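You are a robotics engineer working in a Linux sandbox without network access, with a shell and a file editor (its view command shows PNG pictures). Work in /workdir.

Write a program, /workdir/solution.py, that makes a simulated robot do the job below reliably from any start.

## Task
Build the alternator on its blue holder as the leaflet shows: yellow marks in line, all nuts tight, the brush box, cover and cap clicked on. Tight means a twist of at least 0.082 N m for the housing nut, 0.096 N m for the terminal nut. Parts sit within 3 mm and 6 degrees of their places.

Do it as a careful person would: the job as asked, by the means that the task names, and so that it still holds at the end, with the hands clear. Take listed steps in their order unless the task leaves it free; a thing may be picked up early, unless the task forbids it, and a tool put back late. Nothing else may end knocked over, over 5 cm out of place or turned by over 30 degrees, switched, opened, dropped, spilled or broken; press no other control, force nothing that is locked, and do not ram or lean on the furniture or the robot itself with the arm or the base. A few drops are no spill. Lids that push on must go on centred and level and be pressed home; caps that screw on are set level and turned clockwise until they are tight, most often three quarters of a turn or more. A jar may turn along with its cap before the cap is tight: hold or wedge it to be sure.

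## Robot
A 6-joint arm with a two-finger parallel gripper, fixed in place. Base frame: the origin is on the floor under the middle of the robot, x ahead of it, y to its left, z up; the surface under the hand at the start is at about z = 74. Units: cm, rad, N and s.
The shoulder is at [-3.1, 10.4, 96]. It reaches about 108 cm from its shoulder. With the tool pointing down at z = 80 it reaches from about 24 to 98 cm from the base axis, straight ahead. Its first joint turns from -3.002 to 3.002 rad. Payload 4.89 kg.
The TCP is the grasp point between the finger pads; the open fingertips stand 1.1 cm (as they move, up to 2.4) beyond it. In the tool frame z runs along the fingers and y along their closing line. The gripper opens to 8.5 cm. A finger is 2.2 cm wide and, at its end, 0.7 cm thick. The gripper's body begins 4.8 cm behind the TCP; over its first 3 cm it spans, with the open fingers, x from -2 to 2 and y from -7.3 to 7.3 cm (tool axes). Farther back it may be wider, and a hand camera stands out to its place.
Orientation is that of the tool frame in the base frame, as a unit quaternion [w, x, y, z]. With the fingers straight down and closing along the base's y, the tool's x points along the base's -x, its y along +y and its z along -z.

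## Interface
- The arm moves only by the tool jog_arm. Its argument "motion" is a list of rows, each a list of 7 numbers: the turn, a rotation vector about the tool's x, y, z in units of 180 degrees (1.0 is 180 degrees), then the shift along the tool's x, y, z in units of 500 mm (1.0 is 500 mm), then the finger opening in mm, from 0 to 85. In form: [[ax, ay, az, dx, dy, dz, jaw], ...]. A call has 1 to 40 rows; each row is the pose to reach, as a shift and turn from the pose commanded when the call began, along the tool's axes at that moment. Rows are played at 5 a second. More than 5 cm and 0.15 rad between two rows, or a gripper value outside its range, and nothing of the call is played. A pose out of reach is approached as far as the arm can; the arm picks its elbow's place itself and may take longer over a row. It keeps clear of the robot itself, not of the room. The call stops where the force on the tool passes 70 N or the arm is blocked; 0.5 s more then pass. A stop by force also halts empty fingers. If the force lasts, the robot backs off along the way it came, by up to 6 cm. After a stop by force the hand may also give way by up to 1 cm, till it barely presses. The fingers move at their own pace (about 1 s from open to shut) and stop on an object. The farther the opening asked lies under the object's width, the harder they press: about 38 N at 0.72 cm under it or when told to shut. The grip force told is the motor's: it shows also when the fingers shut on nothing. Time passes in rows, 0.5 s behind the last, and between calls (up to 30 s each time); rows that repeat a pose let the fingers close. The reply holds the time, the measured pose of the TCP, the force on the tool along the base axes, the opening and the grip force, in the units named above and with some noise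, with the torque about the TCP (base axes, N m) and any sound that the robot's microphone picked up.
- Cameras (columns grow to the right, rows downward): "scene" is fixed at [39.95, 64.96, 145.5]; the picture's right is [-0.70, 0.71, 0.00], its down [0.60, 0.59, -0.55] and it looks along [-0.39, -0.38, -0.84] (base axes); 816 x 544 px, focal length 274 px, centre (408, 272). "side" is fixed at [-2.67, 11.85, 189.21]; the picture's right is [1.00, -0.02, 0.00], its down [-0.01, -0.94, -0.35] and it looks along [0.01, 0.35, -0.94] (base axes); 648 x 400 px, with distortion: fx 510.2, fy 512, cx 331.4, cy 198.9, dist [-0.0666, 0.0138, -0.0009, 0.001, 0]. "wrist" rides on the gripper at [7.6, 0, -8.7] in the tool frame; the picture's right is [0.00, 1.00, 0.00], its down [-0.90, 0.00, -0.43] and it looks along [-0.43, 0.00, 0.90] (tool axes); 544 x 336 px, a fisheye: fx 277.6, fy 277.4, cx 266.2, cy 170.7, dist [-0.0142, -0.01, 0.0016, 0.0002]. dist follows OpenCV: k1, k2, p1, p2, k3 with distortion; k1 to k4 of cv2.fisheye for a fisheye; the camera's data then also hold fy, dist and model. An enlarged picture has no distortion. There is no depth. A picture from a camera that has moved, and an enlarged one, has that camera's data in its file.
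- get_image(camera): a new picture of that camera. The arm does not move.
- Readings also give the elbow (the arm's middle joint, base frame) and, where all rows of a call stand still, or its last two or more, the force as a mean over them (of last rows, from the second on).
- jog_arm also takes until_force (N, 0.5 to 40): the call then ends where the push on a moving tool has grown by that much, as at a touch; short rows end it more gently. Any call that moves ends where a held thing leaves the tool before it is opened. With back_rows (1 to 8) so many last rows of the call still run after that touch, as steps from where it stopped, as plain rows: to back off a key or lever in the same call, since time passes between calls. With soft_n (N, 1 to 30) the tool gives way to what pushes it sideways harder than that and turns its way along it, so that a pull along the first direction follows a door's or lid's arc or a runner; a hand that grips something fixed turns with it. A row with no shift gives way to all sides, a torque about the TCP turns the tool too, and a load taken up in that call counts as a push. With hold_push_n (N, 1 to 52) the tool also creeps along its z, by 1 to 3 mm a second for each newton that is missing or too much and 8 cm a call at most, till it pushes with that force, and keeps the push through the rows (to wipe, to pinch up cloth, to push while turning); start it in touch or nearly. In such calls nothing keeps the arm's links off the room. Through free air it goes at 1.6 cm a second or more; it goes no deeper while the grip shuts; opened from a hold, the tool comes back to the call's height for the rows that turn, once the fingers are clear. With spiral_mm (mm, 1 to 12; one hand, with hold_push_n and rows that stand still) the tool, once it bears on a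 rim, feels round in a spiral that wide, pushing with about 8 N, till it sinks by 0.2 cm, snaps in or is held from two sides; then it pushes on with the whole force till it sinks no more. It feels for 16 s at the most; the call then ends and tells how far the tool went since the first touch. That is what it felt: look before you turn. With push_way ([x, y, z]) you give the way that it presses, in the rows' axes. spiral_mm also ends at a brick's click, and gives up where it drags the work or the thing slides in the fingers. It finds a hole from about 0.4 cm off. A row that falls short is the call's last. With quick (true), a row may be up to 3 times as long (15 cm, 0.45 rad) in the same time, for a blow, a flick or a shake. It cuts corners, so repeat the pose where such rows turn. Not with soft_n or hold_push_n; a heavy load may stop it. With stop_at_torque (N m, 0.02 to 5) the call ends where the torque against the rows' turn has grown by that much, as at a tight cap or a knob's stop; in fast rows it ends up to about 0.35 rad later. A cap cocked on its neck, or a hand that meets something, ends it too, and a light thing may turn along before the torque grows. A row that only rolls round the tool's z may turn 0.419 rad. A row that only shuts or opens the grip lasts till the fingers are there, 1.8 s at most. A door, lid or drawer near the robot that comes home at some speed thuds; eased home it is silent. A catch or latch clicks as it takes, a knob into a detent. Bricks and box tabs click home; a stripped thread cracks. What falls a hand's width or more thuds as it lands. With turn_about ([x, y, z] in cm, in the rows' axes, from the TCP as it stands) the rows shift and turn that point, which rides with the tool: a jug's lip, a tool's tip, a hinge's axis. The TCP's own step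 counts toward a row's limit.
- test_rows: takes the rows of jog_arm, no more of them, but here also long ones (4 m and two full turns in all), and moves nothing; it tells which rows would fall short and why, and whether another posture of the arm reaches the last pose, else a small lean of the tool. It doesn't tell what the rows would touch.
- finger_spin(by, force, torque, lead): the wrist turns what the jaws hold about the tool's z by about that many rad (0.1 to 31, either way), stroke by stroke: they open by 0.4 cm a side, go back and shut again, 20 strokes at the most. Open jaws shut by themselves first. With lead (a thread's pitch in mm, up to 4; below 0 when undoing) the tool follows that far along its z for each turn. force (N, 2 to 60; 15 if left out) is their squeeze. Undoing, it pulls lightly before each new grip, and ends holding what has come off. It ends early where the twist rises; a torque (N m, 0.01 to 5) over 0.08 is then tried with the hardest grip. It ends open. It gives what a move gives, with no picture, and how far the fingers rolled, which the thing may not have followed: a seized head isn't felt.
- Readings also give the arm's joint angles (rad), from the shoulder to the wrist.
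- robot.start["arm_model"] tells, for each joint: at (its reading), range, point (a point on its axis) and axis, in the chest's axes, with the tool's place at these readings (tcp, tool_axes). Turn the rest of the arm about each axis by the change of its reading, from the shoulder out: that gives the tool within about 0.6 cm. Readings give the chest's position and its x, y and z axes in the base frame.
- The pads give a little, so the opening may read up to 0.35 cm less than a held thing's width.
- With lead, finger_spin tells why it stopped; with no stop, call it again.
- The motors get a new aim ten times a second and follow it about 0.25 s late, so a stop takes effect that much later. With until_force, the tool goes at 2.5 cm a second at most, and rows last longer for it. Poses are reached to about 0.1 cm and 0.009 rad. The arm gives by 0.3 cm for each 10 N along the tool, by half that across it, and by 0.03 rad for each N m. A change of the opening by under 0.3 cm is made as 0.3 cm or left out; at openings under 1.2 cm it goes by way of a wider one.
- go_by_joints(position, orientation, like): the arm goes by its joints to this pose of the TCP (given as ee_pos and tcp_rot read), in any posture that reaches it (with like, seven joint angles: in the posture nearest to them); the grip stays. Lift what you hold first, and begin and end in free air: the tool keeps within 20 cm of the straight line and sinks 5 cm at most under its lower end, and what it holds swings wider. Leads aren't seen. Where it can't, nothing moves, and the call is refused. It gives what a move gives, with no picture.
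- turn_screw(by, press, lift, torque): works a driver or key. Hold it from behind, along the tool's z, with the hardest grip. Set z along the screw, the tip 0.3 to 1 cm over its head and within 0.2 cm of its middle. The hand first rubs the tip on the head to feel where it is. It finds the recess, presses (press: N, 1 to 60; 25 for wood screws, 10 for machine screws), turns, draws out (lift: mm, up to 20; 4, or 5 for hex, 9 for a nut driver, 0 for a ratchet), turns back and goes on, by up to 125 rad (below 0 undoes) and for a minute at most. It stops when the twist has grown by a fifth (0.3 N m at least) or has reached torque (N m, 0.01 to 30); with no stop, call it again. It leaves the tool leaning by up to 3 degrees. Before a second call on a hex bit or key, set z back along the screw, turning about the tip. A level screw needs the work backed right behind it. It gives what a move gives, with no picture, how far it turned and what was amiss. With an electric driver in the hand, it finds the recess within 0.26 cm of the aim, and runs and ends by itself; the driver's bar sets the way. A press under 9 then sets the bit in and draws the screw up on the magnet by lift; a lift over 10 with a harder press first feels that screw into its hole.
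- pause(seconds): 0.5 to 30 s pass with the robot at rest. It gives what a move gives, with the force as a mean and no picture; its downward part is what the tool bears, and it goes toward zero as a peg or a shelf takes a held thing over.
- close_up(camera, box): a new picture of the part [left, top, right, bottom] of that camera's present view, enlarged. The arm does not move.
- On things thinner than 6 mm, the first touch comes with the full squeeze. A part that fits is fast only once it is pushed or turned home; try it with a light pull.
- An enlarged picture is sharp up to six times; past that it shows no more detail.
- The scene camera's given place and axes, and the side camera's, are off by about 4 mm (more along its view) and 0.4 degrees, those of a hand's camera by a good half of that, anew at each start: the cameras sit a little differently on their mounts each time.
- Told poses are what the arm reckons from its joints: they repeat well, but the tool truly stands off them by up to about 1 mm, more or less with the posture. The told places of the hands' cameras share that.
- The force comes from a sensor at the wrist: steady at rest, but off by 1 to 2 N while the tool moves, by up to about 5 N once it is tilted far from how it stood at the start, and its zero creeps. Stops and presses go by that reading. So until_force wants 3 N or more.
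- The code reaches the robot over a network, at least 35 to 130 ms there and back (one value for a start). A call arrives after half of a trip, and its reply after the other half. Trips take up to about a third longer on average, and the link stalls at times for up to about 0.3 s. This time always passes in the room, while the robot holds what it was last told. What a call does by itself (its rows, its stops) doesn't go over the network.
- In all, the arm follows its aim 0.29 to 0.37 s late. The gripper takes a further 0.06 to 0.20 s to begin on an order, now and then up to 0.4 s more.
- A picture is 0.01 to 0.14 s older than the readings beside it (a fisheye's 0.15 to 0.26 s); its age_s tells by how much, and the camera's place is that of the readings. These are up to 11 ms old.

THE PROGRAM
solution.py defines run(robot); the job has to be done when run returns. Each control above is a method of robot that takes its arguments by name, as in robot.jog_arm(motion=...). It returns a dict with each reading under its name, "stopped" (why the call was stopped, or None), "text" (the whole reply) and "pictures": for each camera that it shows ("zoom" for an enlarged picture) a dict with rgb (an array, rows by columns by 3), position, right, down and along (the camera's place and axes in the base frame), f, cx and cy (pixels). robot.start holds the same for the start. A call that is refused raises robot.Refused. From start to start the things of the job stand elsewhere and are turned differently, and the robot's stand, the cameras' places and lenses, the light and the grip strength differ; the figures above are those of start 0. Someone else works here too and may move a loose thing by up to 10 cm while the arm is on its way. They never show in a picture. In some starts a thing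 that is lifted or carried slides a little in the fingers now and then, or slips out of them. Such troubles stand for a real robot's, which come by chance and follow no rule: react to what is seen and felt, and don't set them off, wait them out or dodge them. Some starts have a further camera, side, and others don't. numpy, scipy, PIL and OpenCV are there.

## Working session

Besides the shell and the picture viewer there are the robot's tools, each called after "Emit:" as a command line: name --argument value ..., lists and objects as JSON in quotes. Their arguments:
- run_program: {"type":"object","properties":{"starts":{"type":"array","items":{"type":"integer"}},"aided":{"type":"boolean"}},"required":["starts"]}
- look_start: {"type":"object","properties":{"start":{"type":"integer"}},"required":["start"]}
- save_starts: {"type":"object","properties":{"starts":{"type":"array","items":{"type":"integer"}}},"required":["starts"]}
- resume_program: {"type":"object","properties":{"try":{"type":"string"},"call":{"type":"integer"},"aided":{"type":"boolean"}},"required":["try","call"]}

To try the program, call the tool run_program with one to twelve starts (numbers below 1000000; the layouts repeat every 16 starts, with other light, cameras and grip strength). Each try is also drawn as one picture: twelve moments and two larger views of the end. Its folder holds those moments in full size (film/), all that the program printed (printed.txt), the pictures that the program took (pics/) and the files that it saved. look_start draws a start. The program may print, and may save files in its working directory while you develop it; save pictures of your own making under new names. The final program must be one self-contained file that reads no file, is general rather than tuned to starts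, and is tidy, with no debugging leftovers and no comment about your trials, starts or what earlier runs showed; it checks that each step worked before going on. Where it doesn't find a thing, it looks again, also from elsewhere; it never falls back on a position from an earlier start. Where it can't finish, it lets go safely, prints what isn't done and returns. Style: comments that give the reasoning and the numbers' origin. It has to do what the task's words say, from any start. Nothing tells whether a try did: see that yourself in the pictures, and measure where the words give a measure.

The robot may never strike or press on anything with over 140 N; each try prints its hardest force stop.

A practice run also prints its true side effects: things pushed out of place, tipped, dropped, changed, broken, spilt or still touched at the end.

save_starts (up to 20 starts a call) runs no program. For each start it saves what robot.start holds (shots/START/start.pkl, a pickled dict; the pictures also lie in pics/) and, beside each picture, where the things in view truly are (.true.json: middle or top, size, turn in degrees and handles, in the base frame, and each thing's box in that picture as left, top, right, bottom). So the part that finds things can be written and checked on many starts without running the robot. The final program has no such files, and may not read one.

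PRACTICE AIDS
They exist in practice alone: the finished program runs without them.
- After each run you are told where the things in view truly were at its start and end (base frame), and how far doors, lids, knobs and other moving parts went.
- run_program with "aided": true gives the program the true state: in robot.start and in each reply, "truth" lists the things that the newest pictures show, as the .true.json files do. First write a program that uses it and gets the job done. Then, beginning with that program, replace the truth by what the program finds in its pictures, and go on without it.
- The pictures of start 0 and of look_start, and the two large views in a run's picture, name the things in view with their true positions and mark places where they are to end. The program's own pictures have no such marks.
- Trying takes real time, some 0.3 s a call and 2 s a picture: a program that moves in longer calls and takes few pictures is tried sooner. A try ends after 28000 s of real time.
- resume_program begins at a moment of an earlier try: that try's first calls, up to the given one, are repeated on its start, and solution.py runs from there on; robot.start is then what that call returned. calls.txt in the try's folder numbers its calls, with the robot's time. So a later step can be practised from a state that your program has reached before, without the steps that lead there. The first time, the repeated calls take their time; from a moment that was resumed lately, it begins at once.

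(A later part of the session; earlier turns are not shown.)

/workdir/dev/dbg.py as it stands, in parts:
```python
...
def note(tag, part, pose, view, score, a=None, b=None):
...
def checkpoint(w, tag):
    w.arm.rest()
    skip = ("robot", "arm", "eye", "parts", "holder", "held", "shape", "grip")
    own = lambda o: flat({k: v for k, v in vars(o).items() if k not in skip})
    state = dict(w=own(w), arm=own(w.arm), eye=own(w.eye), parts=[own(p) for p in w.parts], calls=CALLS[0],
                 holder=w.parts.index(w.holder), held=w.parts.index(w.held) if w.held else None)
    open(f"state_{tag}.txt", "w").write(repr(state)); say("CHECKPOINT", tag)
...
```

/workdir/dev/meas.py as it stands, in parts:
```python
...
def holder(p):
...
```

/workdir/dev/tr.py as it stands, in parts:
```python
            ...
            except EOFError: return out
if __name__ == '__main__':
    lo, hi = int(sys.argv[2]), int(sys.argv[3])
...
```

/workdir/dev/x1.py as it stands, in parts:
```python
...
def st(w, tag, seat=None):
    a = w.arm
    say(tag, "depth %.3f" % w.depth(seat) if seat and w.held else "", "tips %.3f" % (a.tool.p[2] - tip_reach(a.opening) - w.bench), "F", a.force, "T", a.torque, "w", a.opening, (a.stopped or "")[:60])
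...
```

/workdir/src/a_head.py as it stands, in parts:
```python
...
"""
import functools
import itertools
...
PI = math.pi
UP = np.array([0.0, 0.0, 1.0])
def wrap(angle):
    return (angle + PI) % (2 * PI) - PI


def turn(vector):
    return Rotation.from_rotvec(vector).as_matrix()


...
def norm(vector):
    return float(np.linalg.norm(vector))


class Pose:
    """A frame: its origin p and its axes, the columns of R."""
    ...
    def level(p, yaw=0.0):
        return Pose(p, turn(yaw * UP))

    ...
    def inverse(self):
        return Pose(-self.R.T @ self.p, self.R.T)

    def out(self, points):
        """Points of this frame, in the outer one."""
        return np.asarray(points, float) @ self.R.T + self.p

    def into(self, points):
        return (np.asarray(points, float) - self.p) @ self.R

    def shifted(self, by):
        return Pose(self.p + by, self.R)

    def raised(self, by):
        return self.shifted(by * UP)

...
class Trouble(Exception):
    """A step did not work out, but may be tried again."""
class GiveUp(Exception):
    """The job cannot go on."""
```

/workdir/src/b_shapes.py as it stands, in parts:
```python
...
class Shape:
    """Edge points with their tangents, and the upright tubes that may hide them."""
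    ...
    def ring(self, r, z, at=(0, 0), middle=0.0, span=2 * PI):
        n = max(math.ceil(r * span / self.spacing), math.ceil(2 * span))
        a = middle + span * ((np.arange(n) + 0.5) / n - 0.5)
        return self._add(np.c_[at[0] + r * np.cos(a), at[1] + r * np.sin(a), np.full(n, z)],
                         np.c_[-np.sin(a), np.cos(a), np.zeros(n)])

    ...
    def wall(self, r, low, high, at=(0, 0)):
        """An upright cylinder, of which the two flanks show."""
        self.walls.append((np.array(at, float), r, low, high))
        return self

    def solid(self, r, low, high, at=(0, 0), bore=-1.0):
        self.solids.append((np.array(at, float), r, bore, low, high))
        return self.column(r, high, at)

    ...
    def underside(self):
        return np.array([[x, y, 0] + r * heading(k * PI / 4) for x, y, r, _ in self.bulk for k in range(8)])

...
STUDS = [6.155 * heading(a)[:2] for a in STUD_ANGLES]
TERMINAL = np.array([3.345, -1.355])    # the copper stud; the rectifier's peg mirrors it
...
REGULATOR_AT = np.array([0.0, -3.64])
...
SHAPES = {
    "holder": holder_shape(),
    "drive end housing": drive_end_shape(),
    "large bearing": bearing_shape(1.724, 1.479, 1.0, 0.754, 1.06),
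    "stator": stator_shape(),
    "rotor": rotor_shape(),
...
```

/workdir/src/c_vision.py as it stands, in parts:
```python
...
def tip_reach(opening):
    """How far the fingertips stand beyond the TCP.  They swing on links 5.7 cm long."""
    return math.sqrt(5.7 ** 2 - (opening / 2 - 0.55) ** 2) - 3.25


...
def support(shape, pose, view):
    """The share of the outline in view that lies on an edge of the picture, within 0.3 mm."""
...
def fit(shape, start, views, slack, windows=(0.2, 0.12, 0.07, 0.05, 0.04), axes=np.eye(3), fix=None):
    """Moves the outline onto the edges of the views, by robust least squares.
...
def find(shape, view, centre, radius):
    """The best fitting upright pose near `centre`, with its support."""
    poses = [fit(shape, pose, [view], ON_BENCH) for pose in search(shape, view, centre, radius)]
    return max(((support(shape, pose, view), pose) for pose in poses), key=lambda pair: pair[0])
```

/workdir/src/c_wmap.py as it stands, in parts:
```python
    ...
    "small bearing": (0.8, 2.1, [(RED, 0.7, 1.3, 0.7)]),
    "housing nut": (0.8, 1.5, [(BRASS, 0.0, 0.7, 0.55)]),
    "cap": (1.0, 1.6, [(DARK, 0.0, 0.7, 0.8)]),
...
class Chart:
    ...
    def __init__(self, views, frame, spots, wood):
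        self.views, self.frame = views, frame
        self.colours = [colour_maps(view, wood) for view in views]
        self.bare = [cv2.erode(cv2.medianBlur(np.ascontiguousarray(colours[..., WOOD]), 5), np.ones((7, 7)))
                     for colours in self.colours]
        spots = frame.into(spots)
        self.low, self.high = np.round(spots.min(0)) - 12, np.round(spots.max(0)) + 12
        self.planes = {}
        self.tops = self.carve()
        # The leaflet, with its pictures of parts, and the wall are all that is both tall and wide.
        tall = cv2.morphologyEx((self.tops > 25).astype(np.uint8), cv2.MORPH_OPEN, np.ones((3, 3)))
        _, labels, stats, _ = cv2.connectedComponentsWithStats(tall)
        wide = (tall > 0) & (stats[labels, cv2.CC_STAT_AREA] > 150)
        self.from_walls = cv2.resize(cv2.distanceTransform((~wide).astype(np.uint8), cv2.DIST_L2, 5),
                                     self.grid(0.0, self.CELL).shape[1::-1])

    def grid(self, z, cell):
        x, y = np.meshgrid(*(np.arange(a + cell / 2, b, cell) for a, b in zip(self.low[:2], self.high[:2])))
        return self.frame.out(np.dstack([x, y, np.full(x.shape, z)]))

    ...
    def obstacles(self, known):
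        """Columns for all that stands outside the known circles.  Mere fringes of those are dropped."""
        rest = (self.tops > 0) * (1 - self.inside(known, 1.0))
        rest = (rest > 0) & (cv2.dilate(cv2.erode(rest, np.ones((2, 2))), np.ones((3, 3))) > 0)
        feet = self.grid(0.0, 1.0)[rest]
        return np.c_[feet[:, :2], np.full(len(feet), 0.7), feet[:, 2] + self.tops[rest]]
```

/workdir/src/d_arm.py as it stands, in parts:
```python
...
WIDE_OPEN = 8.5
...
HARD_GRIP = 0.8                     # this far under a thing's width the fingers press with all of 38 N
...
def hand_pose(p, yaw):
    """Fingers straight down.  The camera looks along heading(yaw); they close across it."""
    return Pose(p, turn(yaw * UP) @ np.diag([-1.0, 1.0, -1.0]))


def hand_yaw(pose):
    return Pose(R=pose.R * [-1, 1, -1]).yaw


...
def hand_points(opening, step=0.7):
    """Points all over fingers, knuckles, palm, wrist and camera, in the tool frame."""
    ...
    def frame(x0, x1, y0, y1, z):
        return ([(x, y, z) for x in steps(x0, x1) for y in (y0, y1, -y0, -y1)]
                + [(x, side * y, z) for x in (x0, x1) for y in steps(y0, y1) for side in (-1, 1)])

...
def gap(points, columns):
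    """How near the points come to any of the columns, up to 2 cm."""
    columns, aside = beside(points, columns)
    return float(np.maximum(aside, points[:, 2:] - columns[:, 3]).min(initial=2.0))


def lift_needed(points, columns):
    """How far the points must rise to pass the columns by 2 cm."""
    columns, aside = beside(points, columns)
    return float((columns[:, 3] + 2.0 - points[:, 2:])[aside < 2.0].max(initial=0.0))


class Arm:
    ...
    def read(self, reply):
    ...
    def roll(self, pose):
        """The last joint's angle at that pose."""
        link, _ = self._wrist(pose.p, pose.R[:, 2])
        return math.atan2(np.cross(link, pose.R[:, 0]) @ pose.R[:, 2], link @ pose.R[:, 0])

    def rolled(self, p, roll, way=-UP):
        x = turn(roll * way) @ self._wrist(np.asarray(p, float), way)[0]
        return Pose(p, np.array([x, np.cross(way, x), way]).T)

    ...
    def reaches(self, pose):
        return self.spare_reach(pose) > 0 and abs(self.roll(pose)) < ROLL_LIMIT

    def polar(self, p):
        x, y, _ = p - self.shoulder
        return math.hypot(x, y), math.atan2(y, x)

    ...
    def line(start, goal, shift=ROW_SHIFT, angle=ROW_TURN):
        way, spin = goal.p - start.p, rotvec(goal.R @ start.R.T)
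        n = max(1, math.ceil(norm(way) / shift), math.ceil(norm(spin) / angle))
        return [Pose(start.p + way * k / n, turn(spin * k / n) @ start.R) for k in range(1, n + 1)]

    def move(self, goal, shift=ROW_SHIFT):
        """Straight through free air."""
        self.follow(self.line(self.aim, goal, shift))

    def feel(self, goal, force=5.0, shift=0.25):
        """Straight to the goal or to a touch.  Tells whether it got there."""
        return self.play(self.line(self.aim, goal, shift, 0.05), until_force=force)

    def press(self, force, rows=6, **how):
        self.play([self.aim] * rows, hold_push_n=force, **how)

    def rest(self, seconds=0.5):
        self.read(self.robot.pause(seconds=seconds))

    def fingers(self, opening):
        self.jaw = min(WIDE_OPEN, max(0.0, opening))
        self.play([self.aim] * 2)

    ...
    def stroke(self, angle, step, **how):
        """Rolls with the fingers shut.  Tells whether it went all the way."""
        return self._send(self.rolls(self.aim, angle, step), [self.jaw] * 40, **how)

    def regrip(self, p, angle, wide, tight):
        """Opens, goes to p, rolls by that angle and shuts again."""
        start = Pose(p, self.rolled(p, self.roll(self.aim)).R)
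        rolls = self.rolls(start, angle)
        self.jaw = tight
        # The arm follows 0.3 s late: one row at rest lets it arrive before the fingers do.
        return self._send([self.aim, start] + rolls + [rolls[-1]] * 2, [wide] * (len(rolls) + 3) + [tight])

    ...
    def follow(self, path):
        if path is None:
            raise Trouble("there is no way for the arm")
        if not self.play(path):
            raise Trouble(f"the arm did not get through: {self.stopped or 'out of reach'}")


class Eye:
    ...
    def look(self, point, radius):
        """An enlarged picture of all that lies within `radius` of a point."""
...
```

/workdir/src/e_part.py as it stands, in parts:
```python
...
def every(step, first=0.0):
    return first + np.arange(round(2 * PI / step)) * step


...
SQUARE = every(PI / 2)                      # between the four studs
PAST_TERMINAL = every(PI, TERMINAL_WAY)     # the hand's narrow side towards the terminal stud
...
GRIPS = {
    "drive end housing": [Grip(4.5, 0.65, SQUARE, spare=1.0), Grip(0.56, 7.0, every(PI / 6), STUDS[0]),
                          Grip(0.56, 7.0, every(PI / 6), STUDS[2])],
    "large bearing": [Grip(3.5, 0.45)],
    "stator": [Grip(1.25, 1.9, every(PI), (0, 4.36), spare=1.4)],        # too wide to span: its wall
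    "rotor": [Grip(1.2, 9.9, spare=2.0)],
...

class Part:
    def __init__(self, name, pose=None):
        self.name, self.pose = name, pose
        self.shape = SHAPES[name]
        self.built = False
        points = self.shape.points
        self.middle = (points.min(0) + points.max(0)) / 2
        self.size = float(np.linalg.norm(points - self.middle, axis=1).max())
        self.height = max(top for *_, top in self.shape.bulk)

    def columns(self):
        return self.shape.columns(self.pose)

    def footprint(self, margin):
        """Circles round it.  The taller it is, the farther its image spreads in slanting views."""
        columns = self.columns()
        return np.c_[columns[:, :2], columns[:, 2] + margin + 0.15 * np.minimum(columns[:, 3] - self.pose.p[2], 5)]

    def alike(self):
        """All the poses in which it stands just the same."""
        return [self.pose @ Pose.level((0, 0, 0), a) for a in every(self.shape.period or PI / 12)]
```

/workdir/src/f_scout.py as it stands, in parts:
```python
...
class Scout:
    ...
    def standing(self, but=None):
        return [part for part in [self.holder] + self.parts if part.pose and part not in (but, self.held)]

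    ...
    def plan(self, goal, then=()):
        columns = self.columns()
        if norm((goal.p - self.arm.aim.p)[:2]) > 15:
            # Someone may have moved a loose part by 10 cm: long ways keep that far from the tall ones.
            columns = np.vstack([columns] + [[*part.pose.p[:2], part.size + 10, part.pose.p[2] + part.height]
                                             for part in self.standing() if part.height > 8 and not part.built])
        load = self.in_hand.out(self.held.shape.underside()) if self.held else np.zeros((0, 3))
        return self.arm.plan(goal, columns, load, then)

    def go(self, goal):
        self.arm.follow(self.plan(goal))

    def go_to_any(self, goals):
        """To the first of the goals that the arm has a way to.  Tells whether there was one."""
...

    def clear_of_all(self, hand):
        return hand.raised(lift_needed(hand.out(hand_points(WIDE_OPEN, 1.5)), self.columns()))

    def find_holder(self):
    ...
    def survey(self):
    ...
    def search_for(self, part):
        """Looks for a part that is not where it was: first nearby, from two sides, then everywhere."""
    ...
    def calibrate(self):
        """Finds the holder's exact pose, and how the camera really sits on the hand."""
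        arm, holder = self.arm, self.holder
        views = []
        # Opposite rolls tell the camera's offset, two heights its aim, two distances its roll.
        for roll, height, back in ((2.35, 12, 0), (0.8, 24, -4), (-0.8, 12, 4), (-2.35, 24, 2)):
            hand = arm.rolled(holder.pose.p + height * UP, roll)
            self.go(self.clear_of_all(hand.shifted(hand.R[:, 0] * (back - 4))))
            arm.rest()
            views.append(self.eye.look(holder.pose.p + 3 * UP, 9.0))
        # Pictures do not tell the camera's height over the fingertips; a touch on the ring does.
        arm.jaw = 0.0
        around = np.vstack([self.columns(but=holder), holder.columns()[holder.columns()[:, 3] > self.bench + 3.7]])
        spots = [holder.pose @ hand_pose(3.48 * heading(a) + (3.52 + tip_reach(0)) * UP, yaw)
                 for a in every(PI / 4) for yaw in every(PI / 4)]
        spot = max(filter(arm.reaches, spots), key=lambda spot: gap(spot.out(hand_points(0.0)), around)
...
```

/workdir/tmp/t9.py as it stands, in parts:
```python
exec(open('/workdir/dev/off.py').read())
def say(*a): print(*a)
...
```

View /workdir/tmp/s.png

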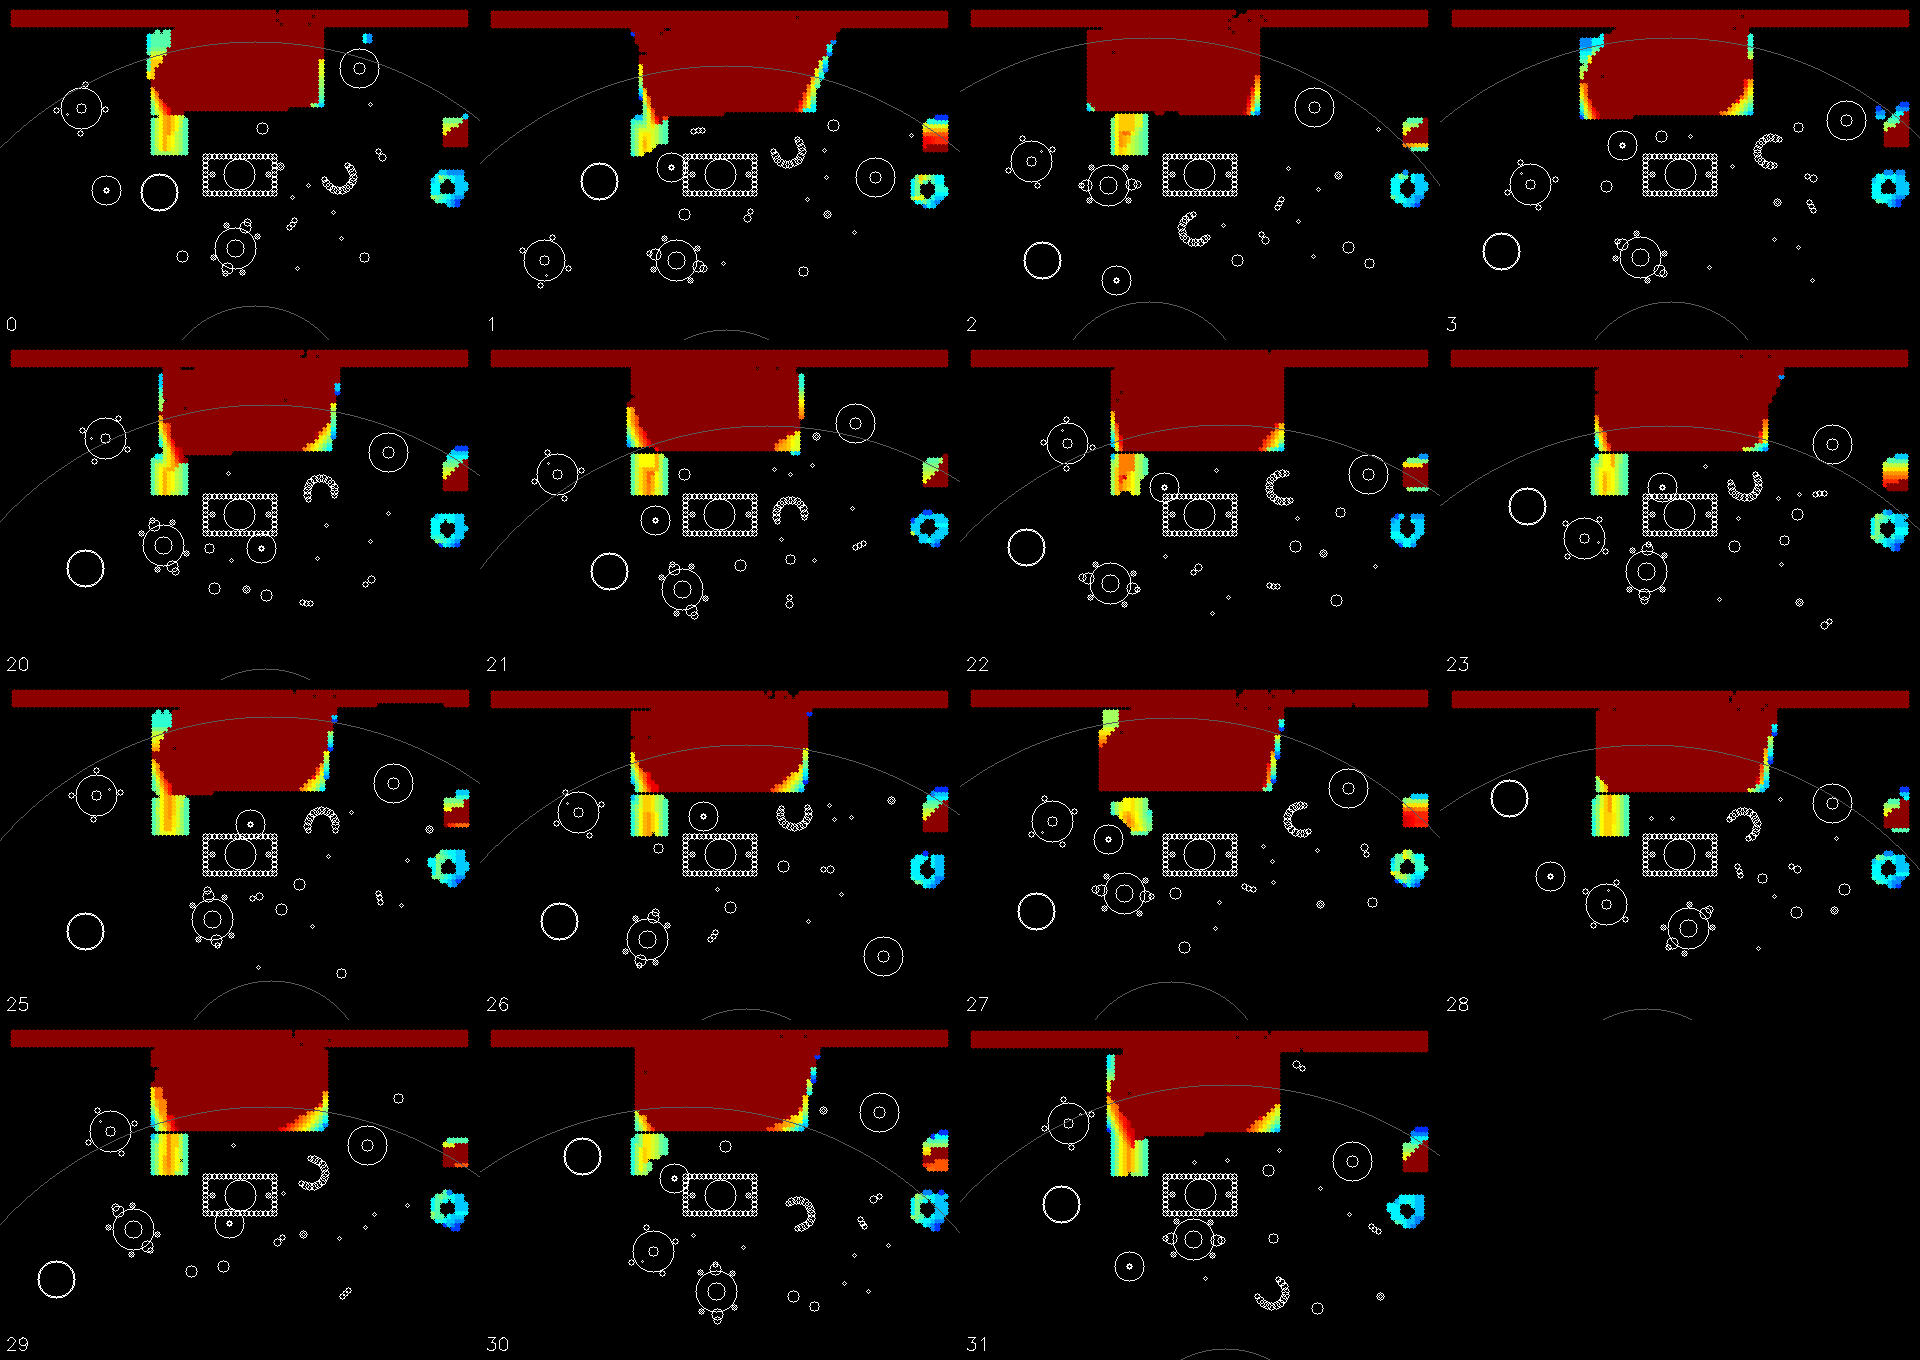

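```bash
cd /workdir && python3 - <<'EOF'
s=open('src/c_wmap.py').read()
s=s.replace('''        wide = (tall > 0) & (stats[labels, cv2.CC_STAT_AREA] > 150)
        self.from_walls = cv2.resize(cv2.distanceTransform((~wide).astype(np.uint8), cv2.DIST_L2, 5),
                                     self.grid(0.0, self.CELL).shape[1::-1])
''','''        self.walls = (tall > 0) & (stats[labels, cv2.CC_STAT_AREA] > 150)
        self.from_walls = cv2.resize(cv2.distanceTransform((~self.walls).astype(np.uint8), cv2.DIST_L2, 5),
                                     self.grid(0.0, self.CELL).shape[1::-1])
''')
s=s.replace('''        feet = self.grid(0.0, 1.0)[rest]
        return np.c_[feet[:, :2], np.full(len(feet), 0.7), feet[:, 2] + self.tops[rest]]
''','''        feet, tops = self.grid(0.0, 1.0), self.tops.astype(float)
        # No wood shows above the leaflet, so its slope is added here: it leans back by 30 degrees.
        y = self.frame.into(feet)[..., 1]
        behind = self.walls & (y > 0)
        if behind.any():
            fronts = np.where(behind, y, np.inf).min(0)[behind.any(0)]
            slope = 1.0 + 1.73 * np.maximum(y - np.percentile(fronts, 20), 0)
            near = (cv2.dilate(behind.astype(np.uint8), np.ones((1, 13))) > 0) & (slope > 1)
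            tops = np.where(behind, slope, np.where(near, np.minimum(tops, slope), tops))
        return np.c_[feet[rest][:, :2], np.full(rest.sum(), 0.7), (feet[..., 2] + tops)[rest]]
''')
open('src/c_wmap.py','w').write(s)

s=open('src/f_scout.py').read()
s=s.replace('''        columns = self.columns()
        if norm((goal.p - self.arm.aim.p)[:2]) > 15:
            # Someone may have moved a loose part by 10 cm: long ways keep that far from the tall ones.
            columns = np.vstack([columns] + [[*part.pose.p[:2], part.size + 10, part.pose.p[2] + part.height]
                                             for part in self.standing() if part.height > 8 and not part.built])
        load = self.in_hand.out(self.held.shape.underside()) if self.held else np.zeros((0, 3))
        return self.arm.plan(goal, columns, load, then)
''','''        load = self.in_hand.out(self.held.shape.underside()) if self.held else np.zeros((0, 3))
        # Someone may have moved a loose part by 10 cm: long ways keep that far from the tall ones if they can.
        doubts = [[*part.pose.p[:2], part.size + 10, part.pose.p[2] + part.height] for part in self.standing()
                  if part.height > 8 and not part.built and norm((goal.p - self.arm.aim.p)[:2]) > 20]
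        return (doubts and self.arm.plan(goal, np.vstack([self.columns(), doubts]), load, then)
                or self.arm.plan(goal, self.columns(), load, then))
''')
s=s.replace('''    def clear_of_all(self, hand):
        return hand.raised(lift_needed(hand.out(hand_points(WIDE_OPEN, 1.5)), self.columns()))
''','''    def drawn_back(self, hand, opening=WIDE_OPEN):
        """The hand, drawn back along its fingers until it is 2 cm clear of everything."""
        points, columns = hand_points(round(opening, 1), 1.5), self.columns()
        for _ in range(30):
            if lift_needed(hand.out(points), columns) < 0.05:
                break
            hand = hand @ Pose((0, 0, -1.0))
        return hand
''')
s=s.replace("self.clear_of_all(","self.drawn_back(")
open('src/f_scout.py','w').write(s)

s=open('src/e_part.py').read()
s=s.replace('''class Part:
''','''# Where each part belongs: the height of its foot over the holder's, its place, how it may be
# turned (for round parts: the hand's yaw), and from how high above it is lowered.
SEATS = {
    "drive end housing": (3.55, (0, 0), [0.0], 3.0),
    "large bearing": (4.05, (0, 0), SQUARE, 2.0),
    "stator": (5.55, (0, 0), SQUARE, 8.5),
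    "rotor": (1.05, (0, 0), SQUARE, 9.0),
    "small bearing": (10.5, (0, 0), SQUARE, 5.0),
    "sleeve": (10.55, (0, 0), SQUARE, 5.0),
    "slip ring housing": (8.47, (0, 0), [0.0], 7.0),
    "housing nut": (12.02, None, None, 3.0),
    "regulator": (12.03, REGULATOR_AT, every(PI), 1.8),
    "rectifier": (12.03, (0, 0), [0.0], 8.2),
    "brush box": (13.1, (0, 0), [0.0], 2.6),
    "cover": (12.03, (0, 0), [0.0], 4.2),
    "bush": (13.9, TERMINAL, PAST_TERMINAL, 6.2),
    "terminal nut": (16.2, TERMINAL, None, 4.0),
    "cap": (17.2, TERMINAL, PAST_TERMINAL, 3.0),
}


class Part:
''')
open('src/e_part.py','w').write(s)
EOF
cat > src/g_hand.py <<'EOF'
# ------------------------------------------------------------------------------------------
# Handling: taking a part, carrying it and setting it down
# ------------------------------------------------------------------------------------------

class Gone(Trouble):
    """The part is not where it was."""


class Choice:
    """One way to take a part."""

    def __init__(self, pose, grip, in_part, lean):
        self.pose, self.grip, self.in_part, self.lean = pose, grip, in_part, lean
        self.hand = pose @ in_part
        self.wide = round(grip.width + grip.spare, 1)


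class Handler(Scout):
    def __init__(self, robot):
        super().__init__(robot)
        self.grip = self.in_camera = self.held_support = None

    def look_at(self, part, pose, margin):
        return self.eye.look(pose.out(part.middle), part.size + margin)

    def finished(self):
        """The room that the alternator will take up."""
        return np.vstack([SHAPES[name].columns(self.holder.pose.raised(SEATS[name][0]))
                          for name in ("drive end housing", "slip ring housing", "cover")])

    def choices(self, part, seats=None, columns=None):
        """The ways to take a part, best first.  With seats: only those, from above, that can build it in."""
        arm, found = self.arm, []
        columns = self.columns(but=part) if columns is None else columns
        loose = np.vstack([self.others] + [other.columns() for other in self.standing(part) if not other.built])
        grips, leans = GRIPS[part.name], (0.0, 0.2, -0.2, 0.4, -0.4, 0.6, -0.6)
        for grip in grips[:1] if seats else grips:
            # Of the part itself, its studs may be in the way.
            own = part.shape.columns(Pose())
            own = own[(own[:, 3] > grip.tips + 3) & (np.linalg.norm(own[:, :2] - grip.at, axis=1) > 1)]
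            for yaw, lean in itertools.product(grip.yaws, leans[:1] if seats else leans):
                in_part, points = grip.hand(yaw, lean), hand_points(round(grip.width + grip.spare, 1))
                if gap(in_part.out(points), own) < 0.4 or seats and not any(
                        arm.reaches(seat @ in_part) and gap((seat @ in_part).out(points), loose) > 0.5
                        for seat in seats):
                    continue
                for pose in part.alike():
                    choice = Choice(pose, grip, in_part, lean)
                    hand = choice.hand
                    # With its wrist nearer than 33 cm, the arm comes close to the robot's body.
                    cramped = max(0.0, 33 - arm.polar(hand.out([0, 0, -24.2]))[0])
                    if arm.reaches(hand) and arm.reaches(hand.raised(8)) and cramped < 4:
                        room = min(gap(hand.out(points), columns), 1.3)
                        if room > (0.45 if seats else 0.1):
                            rolling = abs(arm.roll(hand) - arm.roll(arm.tool))
                            found.append((room - 0.1 * rolling - 1.2 * abs(lean) - 0.2 * cramped, choice))
        return [choice for _, choice in sorted(found, key=lambda entry: -entry[0])]

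    def choose(self, part, seats):
        """The best way that the arm can get to, with the pose from which the hand feels its way in."""
        for choice in self.choices(part, seats)[:4 if seats else 12]:
            stage = self.drawn_back(choice.hand.raised(1.5), choice.wide)
            self.arm.jaw = choice.wide
            path = self.plan(stage, then=[choice.hand])
            if path:
                return choice, path
        return None, None

    def inspect(self, part, hand):
        """Measures a loose part closely, with the hand turned as it will be to take it."""
        arm = self.arm
        arm.jaw = WIDE_OPEN
        # Seen from nearly straight above, an error in height does not shift the part.
        distance = 3.5 + 1.2 * part.size + part.height - part.middle[2]
        turned = arm.rolled(hand.p, math.copysign(2.7, arm.roll(hand)), hand.R[:, 2])
        goals = [self.drawn_back(Pose(part.pose.out(part.middle), R) @ Pose((-aside, 0, -distance)))
                 for R in (hand.R, turned.R) for aside in (6.5 - 0.5 * part.size, 1.0, -2.0)]
        near = sorted(goals, key=lambda goal: norm(goal.p - hand.p) > distance + 12)
        if not self.go_to_any(near):
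            raise GiveUp(f"the arm cannot get to the {part.name}")
        arm.rest()
        view = self.look_at(part, part.pose, 1.5)
        score, pose = find(part.shape, view, part.pose.p * [1, 1, 0] + self.bench * UP, 1.5)
        note("look", part, pose, view, score)  #D
        if score < 0.5:
            raise Gone(f"the {part.name} is not where it was")
        part.pose = pose

    def take(self, part, seats=None):
        """Takes a part up.  Tells whether there was a way to."""
        arm = self.arm
        for _ in range(2):
            choice, _ = self.choose(part, seats)
            if not choice:
                return False
            self.inspect(part, choice.hand)
            choice, path = self.choose(part, seats)
            if not choice:
                return False
            if abs(arm.roll(choice.hand) - arm.roll(arm.tool)) < 0.6 or not seats:
                break
        grip, hand, stage = choice.grip, choice.hand, path[-1]
        arm.follow(path)
        if not (arm.feel(hand.raised(1.5), 6.0, 0.5) if choice.lean else True) or not arm.feel(hand, 6.0, 0.45):
            arm.move(stage, 1.0)
            raise Trouble(f"the fingers touched something at the {part.name}")
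        arm.fingers(grip.width - HARD_GRIP)
        say("gripped", part.name, arm.opening, arm.force, arm.tool.p - hand.p, "lean", choice.lean)  #D
        # The pads give a little; on nothing, the fingers would shut by all that was asked.
        if not -0.4 < arm.opening - grip.width < 0.25 + abs(choice.lean):
            arm.fingers(max(choice.wide, arm.opening + 0.6))
            arm.move(stage, 1.5)
            raise Trouble(f"the fingers did not get the {part.name}")
        view = self.look_at(part, choice.pose, 0.6)
        pose = fit(part.shape, choice.pose, [view], (0.04, 0.2, 0.04, 0.005, 0.005, 0.05), axes=arm.tool.R)
        note("grip", part, pose, view, support(part.shape, pose, view), arm.tool.inverse() @ choice.pose, arm.tool.inverse() @ pose)  #D
        self.held, self.grip = part, grip
        self.note_hold(pose, view)
        arm.follow(arm.line(arm.aim, hand.raised(1.5), 0.6) + arm.line(hand.raised(1.5), stage, 1.5))
        return True

    def note_hold(self, pose, view):
        self.in_hand, self.in_camera = self.arm.tool.inverse() @ pose, view.camera.inverse() @ pose
        self.held_support = support(self.held.shape, pose, view)

    def check_hand(self):
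        """Looks whether the held part has slid, and measures it anew if so."""
        shape, tool = self.held.shape, self.arm.tool
        view = self.look_at(self.held, tool @ self.in_hand, 1.0)
        pose = old = view.camera @ self.in_camera
        score = support(shape, pose, view)
        if score < 0.85 * self.held_support:
            # Between the pads it can only sink, shift along them and swing; a round grip may also turn.
            for sunk in np.arange(0.0, 1.7, 0.2):
                slid = fit(shape, old.raised(-sunk), [view], (0.08, 0.02, 0.2, 0.005, 0.04, 0.04), axes=tool.R)
                if support(shape, slid, view) > score + 0.03:
                    pose, score = slid, support(shape, slid, view)
        note("hand", self.held, pose, view, score, tool.inverse() @ old, tool.inverse() @ pose)  #D
        if score < 0.6 * self.held_support:
            raise Trouble(f"the {self.held.name} no longer sits as it did in the fingers")
        self.note_hold(pose, view)

    def hand_for(self, seat):
        return seat @ self.in_hand.inverse()

    def depth(self, seat):
        """How far the held part still stands over a seat."""
        return (self.arm.tool @ self.in_hand).p[2] - seat.p[2]

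    def let_go(self, spare=None):
        self.held.pose, self.held = self.arm.tool @ self.in_hand, None
        self.arm.fingers(self.grip.width + (spare or self.grip.spare))

    def withdraw(self):
        """Straight up, clear of everything."""
        self.arm.move(self.drawn_back(self.arm.aim.raised(1.5), self.arm.jaw), 1.5)

    def free_places(self, part):
        """Level poses on the bench within easy reach, with room all round, the nearest first."""
        arm = self.arm
        columns = np.vstack([self.columns(but=part), self.finished()])
        spots = self.spots[[42 < arm.polar(spot)[0] < 80 for spot in self.spots]]
        room = (cdist(spots[:, :2], columns[:, :2]) - columns[:, 2]).min(1) - min(part.size, 6.0)
        here = arm.tool @ self.in_hand
        for k in np.argsort(0.05 * np.linalg.norm(spots - here.p, axis=1) - np.minimum(room, 6.0))[:6]:
            swing = arm.polar(spots[k])[1] - arm.polar(here.p)[1]
            for extra in (0.0, 0.8, -0.8):
                yield Pose.level([*spots[k, :2], self.bench], here.yaw + swing + extra)

    def set_down(self, seats=None):
        """Stands the held part on the bench, if possible so that it can be taken for those seats."""
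        arm, part = self.arm, self.held
        for place in self.free_places(part):
            hand = self.hand_for(place)
            part.pose = place
            if arm.reaches(hand) and (not seats or self.choices(part, seats)) and self.go_to_any([hand.raised(3.0)]):
                arm.rest()
                with contextlib.suppress(Trouble):
                    self.check_hand()
                hand = self.hand_for(place)
                arm.move(hand.raised(1.6), 0.7)
                arm.feel(hand.raised(-0.5), 4.0, 0.2)
                say("set down", part.name, place.p, self.depth(place))  #D
                if self.depth(place) < 1.0:
                    self.let_go()
                    part.pose = Pose.level([*part.pose.p[:2], self.bench], part.pose.yaw)
                    return self.withdraw()
                arm.move(hand.raised(4.0), 1.0)
        raise GiveUp(f"there is no place to set the {part.name} down")

    def shift(self, part, seats):
        """Brings a part from an awkward place to a free one."""
        if not self.take(part):
            raise GiveUp(f"the fingers cannot get at the {part.name}")
        self.set_down(seats)


EOF
sed -i 's/^import functools$/import contextlib\nimport functools/' src/a_head.py
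cat > src/h_job.py <<'EOF'
# ------------------------------------------------------------------------------------------
# The job
# ------------------------------------------------------------------------------------------

SEATED = 0.22           # of the 3 mm that a part may be off
PITCH = 0.125
FLAT = PI / 3           # from one flat of a nut to the next
STUD_TIP = Shape(0.06, 0).ring(0.2, 0.0).wall(0.283, -1.2, -0.2).solid(0.283, -1.5, -0.1)
STUD_TOP, TERMINAL_TOP = 13.4, 18.47
SNUG, TIGHT = 0.05, 0.17    # N m.  The sensor errs by 0.02, so tight is taken well over the 0.096 asked


class Builder(Handler):
    def __init__(self, robot):
        super().__init__(robot)
        self.stack = None       # the frame in which the seats lie
        self.studs = {}         # for each nut that is on: the range of rolls that leaves the hand free

    def part(self, name):
        """The loose part of that name that is nearest to the hand."""
        loose = [part for part in self.parts if part.name == name and not part.built]
        return min(loose, key=lambda part: norm(part.pose.p - self.arm.tool.p) if part.pose else math.inf)

    def seats(self, name, at=None):
        height, place, yaws, _ = SEATS[name]
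        at = place if at is None else at
        if yaws is None:
            # A nut is set on with the hand as far back as it may roll, for a long first stroke.
            p = self.stack.out([*at, height])
            return [Pose.level(p, hand_yaw(self.arm.rolled(p, self.sweep(at)[0])) - PI / 2)]
        return [self.stack @ Pose.level((*at, height), yaw) for yaw in yaws]

    def sweep(self, at):
        """How far the hand may roll either way at a nut."""
        way = TERMINAL - at
        if not 0.1 < norm(way) < 4.0:
            return -2.65, 2.65
        # Beside the terminal stud, only the hand's narrow side clears it, and by 30 degrees at most.
        p, yaw = self.stack.out([*at, 15.0]), self.stack.yaw + math.atan2(way[1], way[0])
        middle = min((self.arm.roll(hand_pose(p, yaw + flip)) for flip in (0, PI)), key=abs)
        return middle - FLAT / 2, middle + FLAT / 2

    def make_room(self):
        """Moves the parts aside that stand where the alternator will, or that it would hem in."""
        finished = self.finished()
        for name in SEATS:
            for part in self.standing():
                if part.name == name != "drive end housing" and norm(part.pose.p - self.holder.pose.p) < 25:
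                    seats = self.seats(name, STUDS[0] if name == "housing nut" else None)
                    own = part.columns()
                    near = (cdist(own[:, :2], finished[:, :2]) - own[:, 2:3] - finished[:, 2]).min()
                    # The hand that puts in the first parts needs 5 cm beside the housing, below the rotor's top.
                    if near < (5.0 if part.height > 8 else 1.0) or not self.choices(
                            part, seats, np.vstack([self.columns(but=part), finished])):
                        say("make room", name, near)  #D
                        self.persist(part, lambda: self.shift(part, seats))

    def persist(self, part, step):
        """Does a step, and after a trouble sorts things out and does it again."""
        for _ in range(6):
            try:
                if not part.pose:
                    self.search_for(part)
                return step()
            except Trouble as trouble:
                print(f"Trying again: {trouble}.")
                self.recover(part, trouble)
        raise GiveUp(f"the {part.name} would not go in")

    def recover(self, part, trouble):
        arm = self.arm
        arm.rest(1.0)
        if self.held and arm.opening > self.grip.width - 0.5:
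            arm.move(arm.aim.raised(SEATS[part.name][3] if self.over_stack() else 1.0), 1.0)
            self.set_down()
        elif self.held:
            self.let_go()
            part.pose = Pose.level([*part.pose.p[:2], self.bench], part.pose.yaw)
            self.withdraw()
            self.search_for(part)
        elif isinstance(trouble, Gone):
            self.search_for(part)
        else:
            self.withdraw()

    def over_stack(self):
        return norm((self.arm.tool.p - self.stack.p)[:2]) < 8

    def bring(self, part, seats):
        """Fetches a part and holds it over the handiest of its like seats."""
        arm, above = self.arm, SEATS[part.name][3]
        if not self.take(part, seats):
            self.shift(part, seats)
            if not self.take(part, seats):
                raise GiveUp(f"the fingers cannot get at the {part.name}")
        loose = np.vstack([self.others] + [other.columns() for other in self.standing() if not other.built])

        def merit(seat):
            hand = self.hand_for(seat)
            return (arm.reaches(hand), min(gap(hand.out(hand_points(round(arm.opening + 1.5, 1))), loose), 1.5)
                    - 0.1 * abs(arm.roll(hand) - arm.roll(arm.tool)))

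        seat = max(seats, key=merit)
        self.go(self.hand_for(seat).raised(above + 1.0))
        arm.rest()
        self.check_hand()
        arm.move(self.hand_for(seat).raised(above), 0.5)
        return seat

    def sight(self, seat, at, height):
        """Shifts a seat by as much as the stud under the held part stands off its place."""
        tip = Pose(self.stack.out([*at, height]))
        view = self.eye.look(tip.p - 0.5 * UP, 1.5)
        seen = fit(STUD_TIP, tip, [view], (0.15, 0.15, 0.01, 0, 0, 0))
        note("stud", type("P", (), dict(name="stud", shape=STUD_TIP)), seen, view, support(STUD_TIP, seen, view), tip, seen)  #D
        if support(STUD_TIP, seen, view) > 0.5 and norm(seen.p - tip.p) < 0.3:
            seat = seat.shifted((seen.p - tip.p) * [1, 1, 0])
        self.arm.move(self.hand_for(seat).raised(height - self.stack.into(seat.p)[2] + 0.5), 0.5)
        return seat

    def lower(self, seat, short=0.0):
        """Lowers the held part until it rests, at most `short` over the seat."""
        arm = self.arm
        arm.feel(self.hand_for(seat).raised(-0.4), 6.0, 0.3)
        st(self, "lowered", seat)  #D
        if self.depth(seat) > short + SEATED:
            arm.press(10.0, spiral_mm=3)
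            st(self, "spiral", seat)  #D
            arm.feel(arm.aim.raised(-self.depth(seat) - 0.4), 6.0, 0.3)
            st(self, "lowered", seat)  #D
        if self.depth(seat) > short + SEATED:
            raise Trouble(f"the {self.held.name} stopped {self.depth(seat):.1f} cm short of its seat")

    def push(self, part, seat, force):
        """Presses on the part's middle with the shut fingers.  Tells how far it then stands over its seat."""
        arm = self.arm
        top = max(z for x, y, _, z in part.shape.bulk if x == y == 0)
        hand = Pose(seat.p + (top + tip_reach(0)) * UP, hand_pose(seat.p, hand_yaw(arm.tool)).R)
        arm.move(hand.raised(2.0), 1.0)
        arm.fingers(0.0)
        arm.feel(hand.raised(-0.4), 4.0, 0.2)
        arm.press(force, 8)
        st(self, "pushed"); say("   over seat", arm.tool.p[2] - hand.p[2], arm.heard)  #D
        heard, over = arm.heard, arm.tool.p[2] - hand.p[2]
        arm.move(hand.raised(2.0), 1.0)
        return heard, over

    def confirm(self, part, seat):
        """Looks from two places whether the part sits where it belongs."""
        arm, views = self.arm, []
        part.pose = seat
        self.withdraw()
        arm.jaw = WIDE_OPEN
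        hand = hand_pose(seat.p + (part.height + 4.5 + 1.2 * part.size) * UP, hand_yaw(arm.tool))
        for back in (3, -5):
            self.go(self.drawn_back(hand.shifted(back * hand.R[:, 0])))
            arm.rest()
            views.append(self.look_at(part, seat, 1.0))
        pose = fit(part.shape, seat, views, (0.1, 0.1, 0.3, 0.02, 0.02, 0.03), (0.3, 0.2, 0.12, 0.07, 0.05, 0.04))
        score = np.mean([support(part.shape, pose, view) for view in views])
        for k, view in enumerate(views): note(f"ver{k}", part, pose, view, support(part.shape, pose, view), quiet=True)  #D
        say("CONFIRM", part.name, self.holder.pose.into(pose.p), "off", pose.p - seat.p, f"tilt {pose.tilt:.3f} yaw {wrap(pose.yaw - seat.yaw):.3f} sup {score:.2f}")  #D
        part.pose, part.built = pose, True
        return pose

    def lay(self, part):
        """A part that goes in by its weight."""
        seat = self.bring(part, self.seats(part.name))
        if part.name in ("rectifier", "bush"):
            seat = self.sight(seat, TERMINAL, TERMINAL_TOP)
        self.lower(seat)
        self.let_go()
        pose = self.confirm(part, seat)
        if part.name == "slip ring housing":
            # It has a millimetre of play on the studs, and carries all that follows.
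            self.stack = Pose.level([*pose.p[:2], self.bench], pose.yaw)

    def sink(self, part):
        """The large bearing: the fingers meet its seat's rim 0.75 cm before it is home."""
        seat = self.bring(part, self.seats(part.name))
        self.lower(seat, 0.75)
        self.let_go(0.6)
        self.push(part, seat, 15.0)
        self.confirm(part, seat)

    def click(self, part):
        """A part that snaps on."""
        arm = self.arm
        seat = self.bring(part, self.seats(part.name))
        if part.name == "cap":
            seat = self.sight(seat, TERMINAL, TERMINAL_TOP)
        self.lower(seat, 0.5)
        arm.press(20.0, 8)
        st(self, "pressed", seat)  #D
        clicked = "snap" in arm.heard
        arm.move(arm.aim.raised(0.03 * arm.force[2]))
        self.let_go(0.8)
        if not clicked:
            self.push(part, seat, 38.0)
        self.confirm(part, seat)

    def twist(self, nut, torque, turns, held=False):
        """Turns a nut, stroke by stroke, until it resists with that torque.  Tells how far it went."""
        arm, grip = self.arm, GRIPS[nut.name][0]
        low, high, floor = self.studs[nut]
        done = 0.0
        while done < 2 * PI * turns:
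            if not held:
                back = FLAT * math.floor((arm.roll(arm.aim) - low + 0.05) / FLAT)
                arm.regrip(nut.pose.p + (grip.tips + tip_reach(grip.width)) * UP, -back, grip.width + 0.8, grip.width - HARD_GRIP)
            start = arm.roll(arm.aim)
            f0, t0, w0 = arm.force.copy(), arm.torque[2], arm.opening  #D
            how = dict(hold_push_n=4.0) if held else dict(stop_at_torque=torque)
            through = arm.stroke(high - start, 0.41, **how)
            angle = arm.roll(arm.tool) - start
            say(f"  stroke {angle:.2f} z {nut.pose.p[2] - floor:.3f} w {w0} {arm.opening} F", f0, arm.force, "T", t0, arm.torque[2], arm.stopped[:40])  #D
            done, held = done + angle, False
            nut.pose = Pose.level([*nut.pose.p[:2], max(floor, nut.pose.p[2] - PITCH * angle / (2 * PI))], hand_yaw(arm.tool) - PI / 2)
            if not through:
                break
        return done

    def start_nut(self, nut, at):
        arm = self.arm
        top = TERMINAL_TOP if nut.name == "terminal nut" else STUD_TOP
        seat = self.sight(self.bring(nut, self.seats(nut.name, at)), at, top)
        # It slips over the stud's point and rests on the thread, 0.65 cm below the tip.
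        self.lower(seat, top - 0.6 - SEATS[nut.name][0])
        left = self.depth(seat)
        self.studs[nut] = (*self.sweep(at), seat.p[2])
        nut.pose, self.held = seat.raised(left), None
        done = self.twist(nut, SNUG, left / PITCH + 2.5, held=True)
        say("run down", nut.name, left, done / 2 / PI)  #D
        arm.fingers(self.grip.width + 0.8)
        self.confirm(nut, Pose(seat.p, nut.pose.R))

    def build(self):
        self.survey()
        self.stack, self.holder.built = self.holder.pose, True
        checkpoint(self, "survey")  #D
        self.make_room()


def run(robot):
    builder = Builder(robot)
    builder.build()
EOF
cat > tmp/t10.py <<'EOF'
exec(open('/workdir/dev/off.py').read())
def say(*a): pass
class FakeArm(Arm):
    def __init__(s): s.shoulder=np.array([6.,0,96]); s.jaw=s.opening=8.5
def world(tag):
    Hp,HR,parts,others=pickle.load(open(f'/workdir/tmp/lay{tag}.pk','rb'))
    w=Builder.__new__(Builder); w.arm=FakeArm(); w.holder=Part('holder',Pose(Hp,HR)); w.holder.built=True; w.held=None; w.bench=74.; w.others=others
    w.parts=[Part(n,Pose(p,R)) for n,p,R in parts]; w.stack=w.holder.pose; w.arm.tool=w.arm.aim=w.arm.rolled(Hp+20*UP,0.)
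    spots = w.stack.out([(x, y, 0) for x in range(-45, 46, 3) for y in range(-28, 31, 3)]); w.spots = spots[[24 < w.arm.polar(spot)[0] < 104 for spot in spots]]
    return w
if __name__=='__main__':
  for tag in [0,1,2,3]+[k for k in range(20,32) if k!=24]:
    w=world(tag); out=[]; t0=time.time()
    def info(part):
        c=w.choices(part)
        if not c: return 'NONE'
        c=c[0]; return f"lean {c.lean} grip {GRIPS[part.name].index(c.grip)} room {gap(c.hand.out(hand_points(c.wide)),w.columns(but=part)):.1f} back {norm(w.drawn_back(c.hand.raised(1.5),c.wide).p-c.hand.p):.0f}"
    def shift(part,seats):
        out.append(f"EARLY {part.name} {w.stack.into(part.pose.p)[:2].round()} {info(part)}")
        w.held=part; w.in_hand=w.arm.tool.inverse()@part.pose; p=next(w.free_places(part)); w.held=None; part.pose=p; out[-1]+=f" -> {w.stack.into(p.p)[:2].round()}"
    w.shift=shift; w.make_room()
    for n in SEATS:
        for k in range(4 if n=='housing nut' else 1):
            part=w.part(n); seats=w.seats(n,STUDS[k] if n=='housing nut' else None)
            if not w.choices(part,seats): out.append(f"LATE {n} r={w.arm.polar(part.pose.p)[0]:.0f} {w.stack.into(part.pose.p)[:2].round()} {info(part)}")
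            part.pose,part.built=seats[0],True
    print(tag,round(time.time()-t0),'s'); [print('    ',o) for o in out]
EOF
python3 tmp/t9.py > /dev/null; cp tmp/s.png tmp/m.png; python3 tmp/t10.py
```

```text
0 0 s
1 0 s
     EARLY rotor [-12.   2.] lean 0.0 grip 0 room 2.0 back 6 -> [-27. -28.]
     EARLY regulator [-5. 11.] lean 0.0 grip 0 room 1.4 back 4 -> [-18.  -7.]
     LATE housing nut r=86 [48. 10.] lean -0.4 grip 0 room 0.9 back 4
2 0 s
     EARLY rectifier [ -1. -13.] lean 0.0 grip 0 room 2.0 back 4 -> [ 21. -28.]
     LATE terminal nut r=88 [45. 11.] lean -0.2 grip 0 room 2.0 back 3
3 1 s
     EARLY sleeve [-5. 10.] lean 0.0 grip 0 room 1.1 back 2 -> [ 12. -13.]
     EARLY housing nut [ 3. 10.] lean 0.0 grip 0 room 2.0 back 4 -> [  3. -13.]
20 1 s
     EARLY rotor [ 5. -8.] lean 0.0 grip 0 room 2.0 back 6 -> [-18. -28.]
     EARLY housing nut [-3. 10.] lean 0.0 grip 0 room 2.0 back 4 -> [ 12. -13.]
     LATE slip ring housing r=91 [-34.  19.] lean -0.2 grip 1 room 2.0 back 5
21 1 s
     EARLY rotor [-16.  -1.] lean 0.0 grip 0 room 2.0 back 6 -> [-45. -13.]
     EARLY housing nut [14. 11.] lean -0.2 grip 0 room 1.5 back 3 -> [30.  8.]
     LATE slip ring housing r=94 [-41.  10.] lean -0.2 grip 0 room 2.0 back 3
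     LATE cover r=93 [34. 23.] lean -0.2 grip 1 room 2.0 back 3
22 0 s
     EARLY rotor [-9.  7.] lean 0.0 grip 0 room 2.0 back 6 -> [-30.  -1.]
     EARLY housing nut [ 4. 11.] lean 0.0 grip 0 room 2.0 back 4 -> [ 15. -10.]
     LATE slip ring housing r=94 [-33.  18.] lean -0.2 grip 0 room 2.0 back 3
23 0 s
     EARLY rotor [-4.  7.] lean 0.0 grip 0 room 2.0 back 6 -> [-24. -22.]
     LATE cover r=95 [38. 18.] lean -0.4 grip 1 room 2.0 back 3
25 0 s
     EARLY rotor [3. 8.] lean 0.0 grip 0 room 2.0 back 6 -> [-24.  -7.]
     LATE housing nut r=27 [  5. -28.] lean 0.2 grip 0 room 2.0 back 3
     LATE bush r=73 [47.  6.] lean -0.4 grip 0 room 1.8 back 3
26 1 s
     EARLY rotor [-4. 10.] lean 0.0 grip 0 room 2.0 back 6 -> [-27.  -4.]
     EARLY small bearing [-15.   2.] lean -0.4 grip 0 room 1.1 back 4 -> [-39.  -4.]
     EARLY rectifier [19. 10.] lean -0.2 grip 0 room 1.5 back 4 -> [ 12. -19.]
     EARLY terminal nut [-1. -9.] lean 0.0 grip 0 room 1.7 back 4 -> [ -6. -13.]
27 0 s
28 0 s
     EARLY housing nut [-7.  9.] lean 0.0 grip 0 room 1.2 back 4 -> [-30.   8.]
     EARLY housing nut [-2.  9.] lean 0.0 grip 0 room 1.9 back 4 -> [27.  5.]
29 0 s
     EARLY rotor [-3. -7.] lean 0.0 grip 0 room 2.0 back 6 -> [  6. -25.]
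     EARLY housing nut [-2. 12.] lean 0.0 grip 0 room 1.5 back 4 -> [ 15. -19.]
     EARLY housing nut [11.  0.] lean 0.4 grip 0 room 0.1 back 4 -> [24. -4.]
     LATE small bearing r=98 [40. 24.] lean -0.4 grip 0 room 1.8 back 2
     LATE slip ring housing r=92 [-32.  16.] lean -0.2 grip 0 room 1.4 back 3
30 1 s
     EARLY large bearing [ 1. 12.] lean 0.0 grip 0 room 1.7 back 2 -> [30.  2.]
     EARLY rotor [-11.   4.] lean 0.0 grip 0 room 2.0 back 6 -> [-33.  -7.]
     LATE cover r=101 [40. 21.] lean -0.6 grip 1 room 2.0 back 3
     LATE bush r=95 [26. 21.] lean -0.6 grip 0 room 0.9 back 4
31 1 s
     EARLY housing nut [7. 9.] lean 0.0 grip 0 room 1.4 back 4 -> [27. 14.]
     EARLY cap [-1.  8.] lean 0.0 grip 0 room 1.4 back 4 -> [-18.  -4.]
     LATE brush box r=97 [24. 33.] NONE
```

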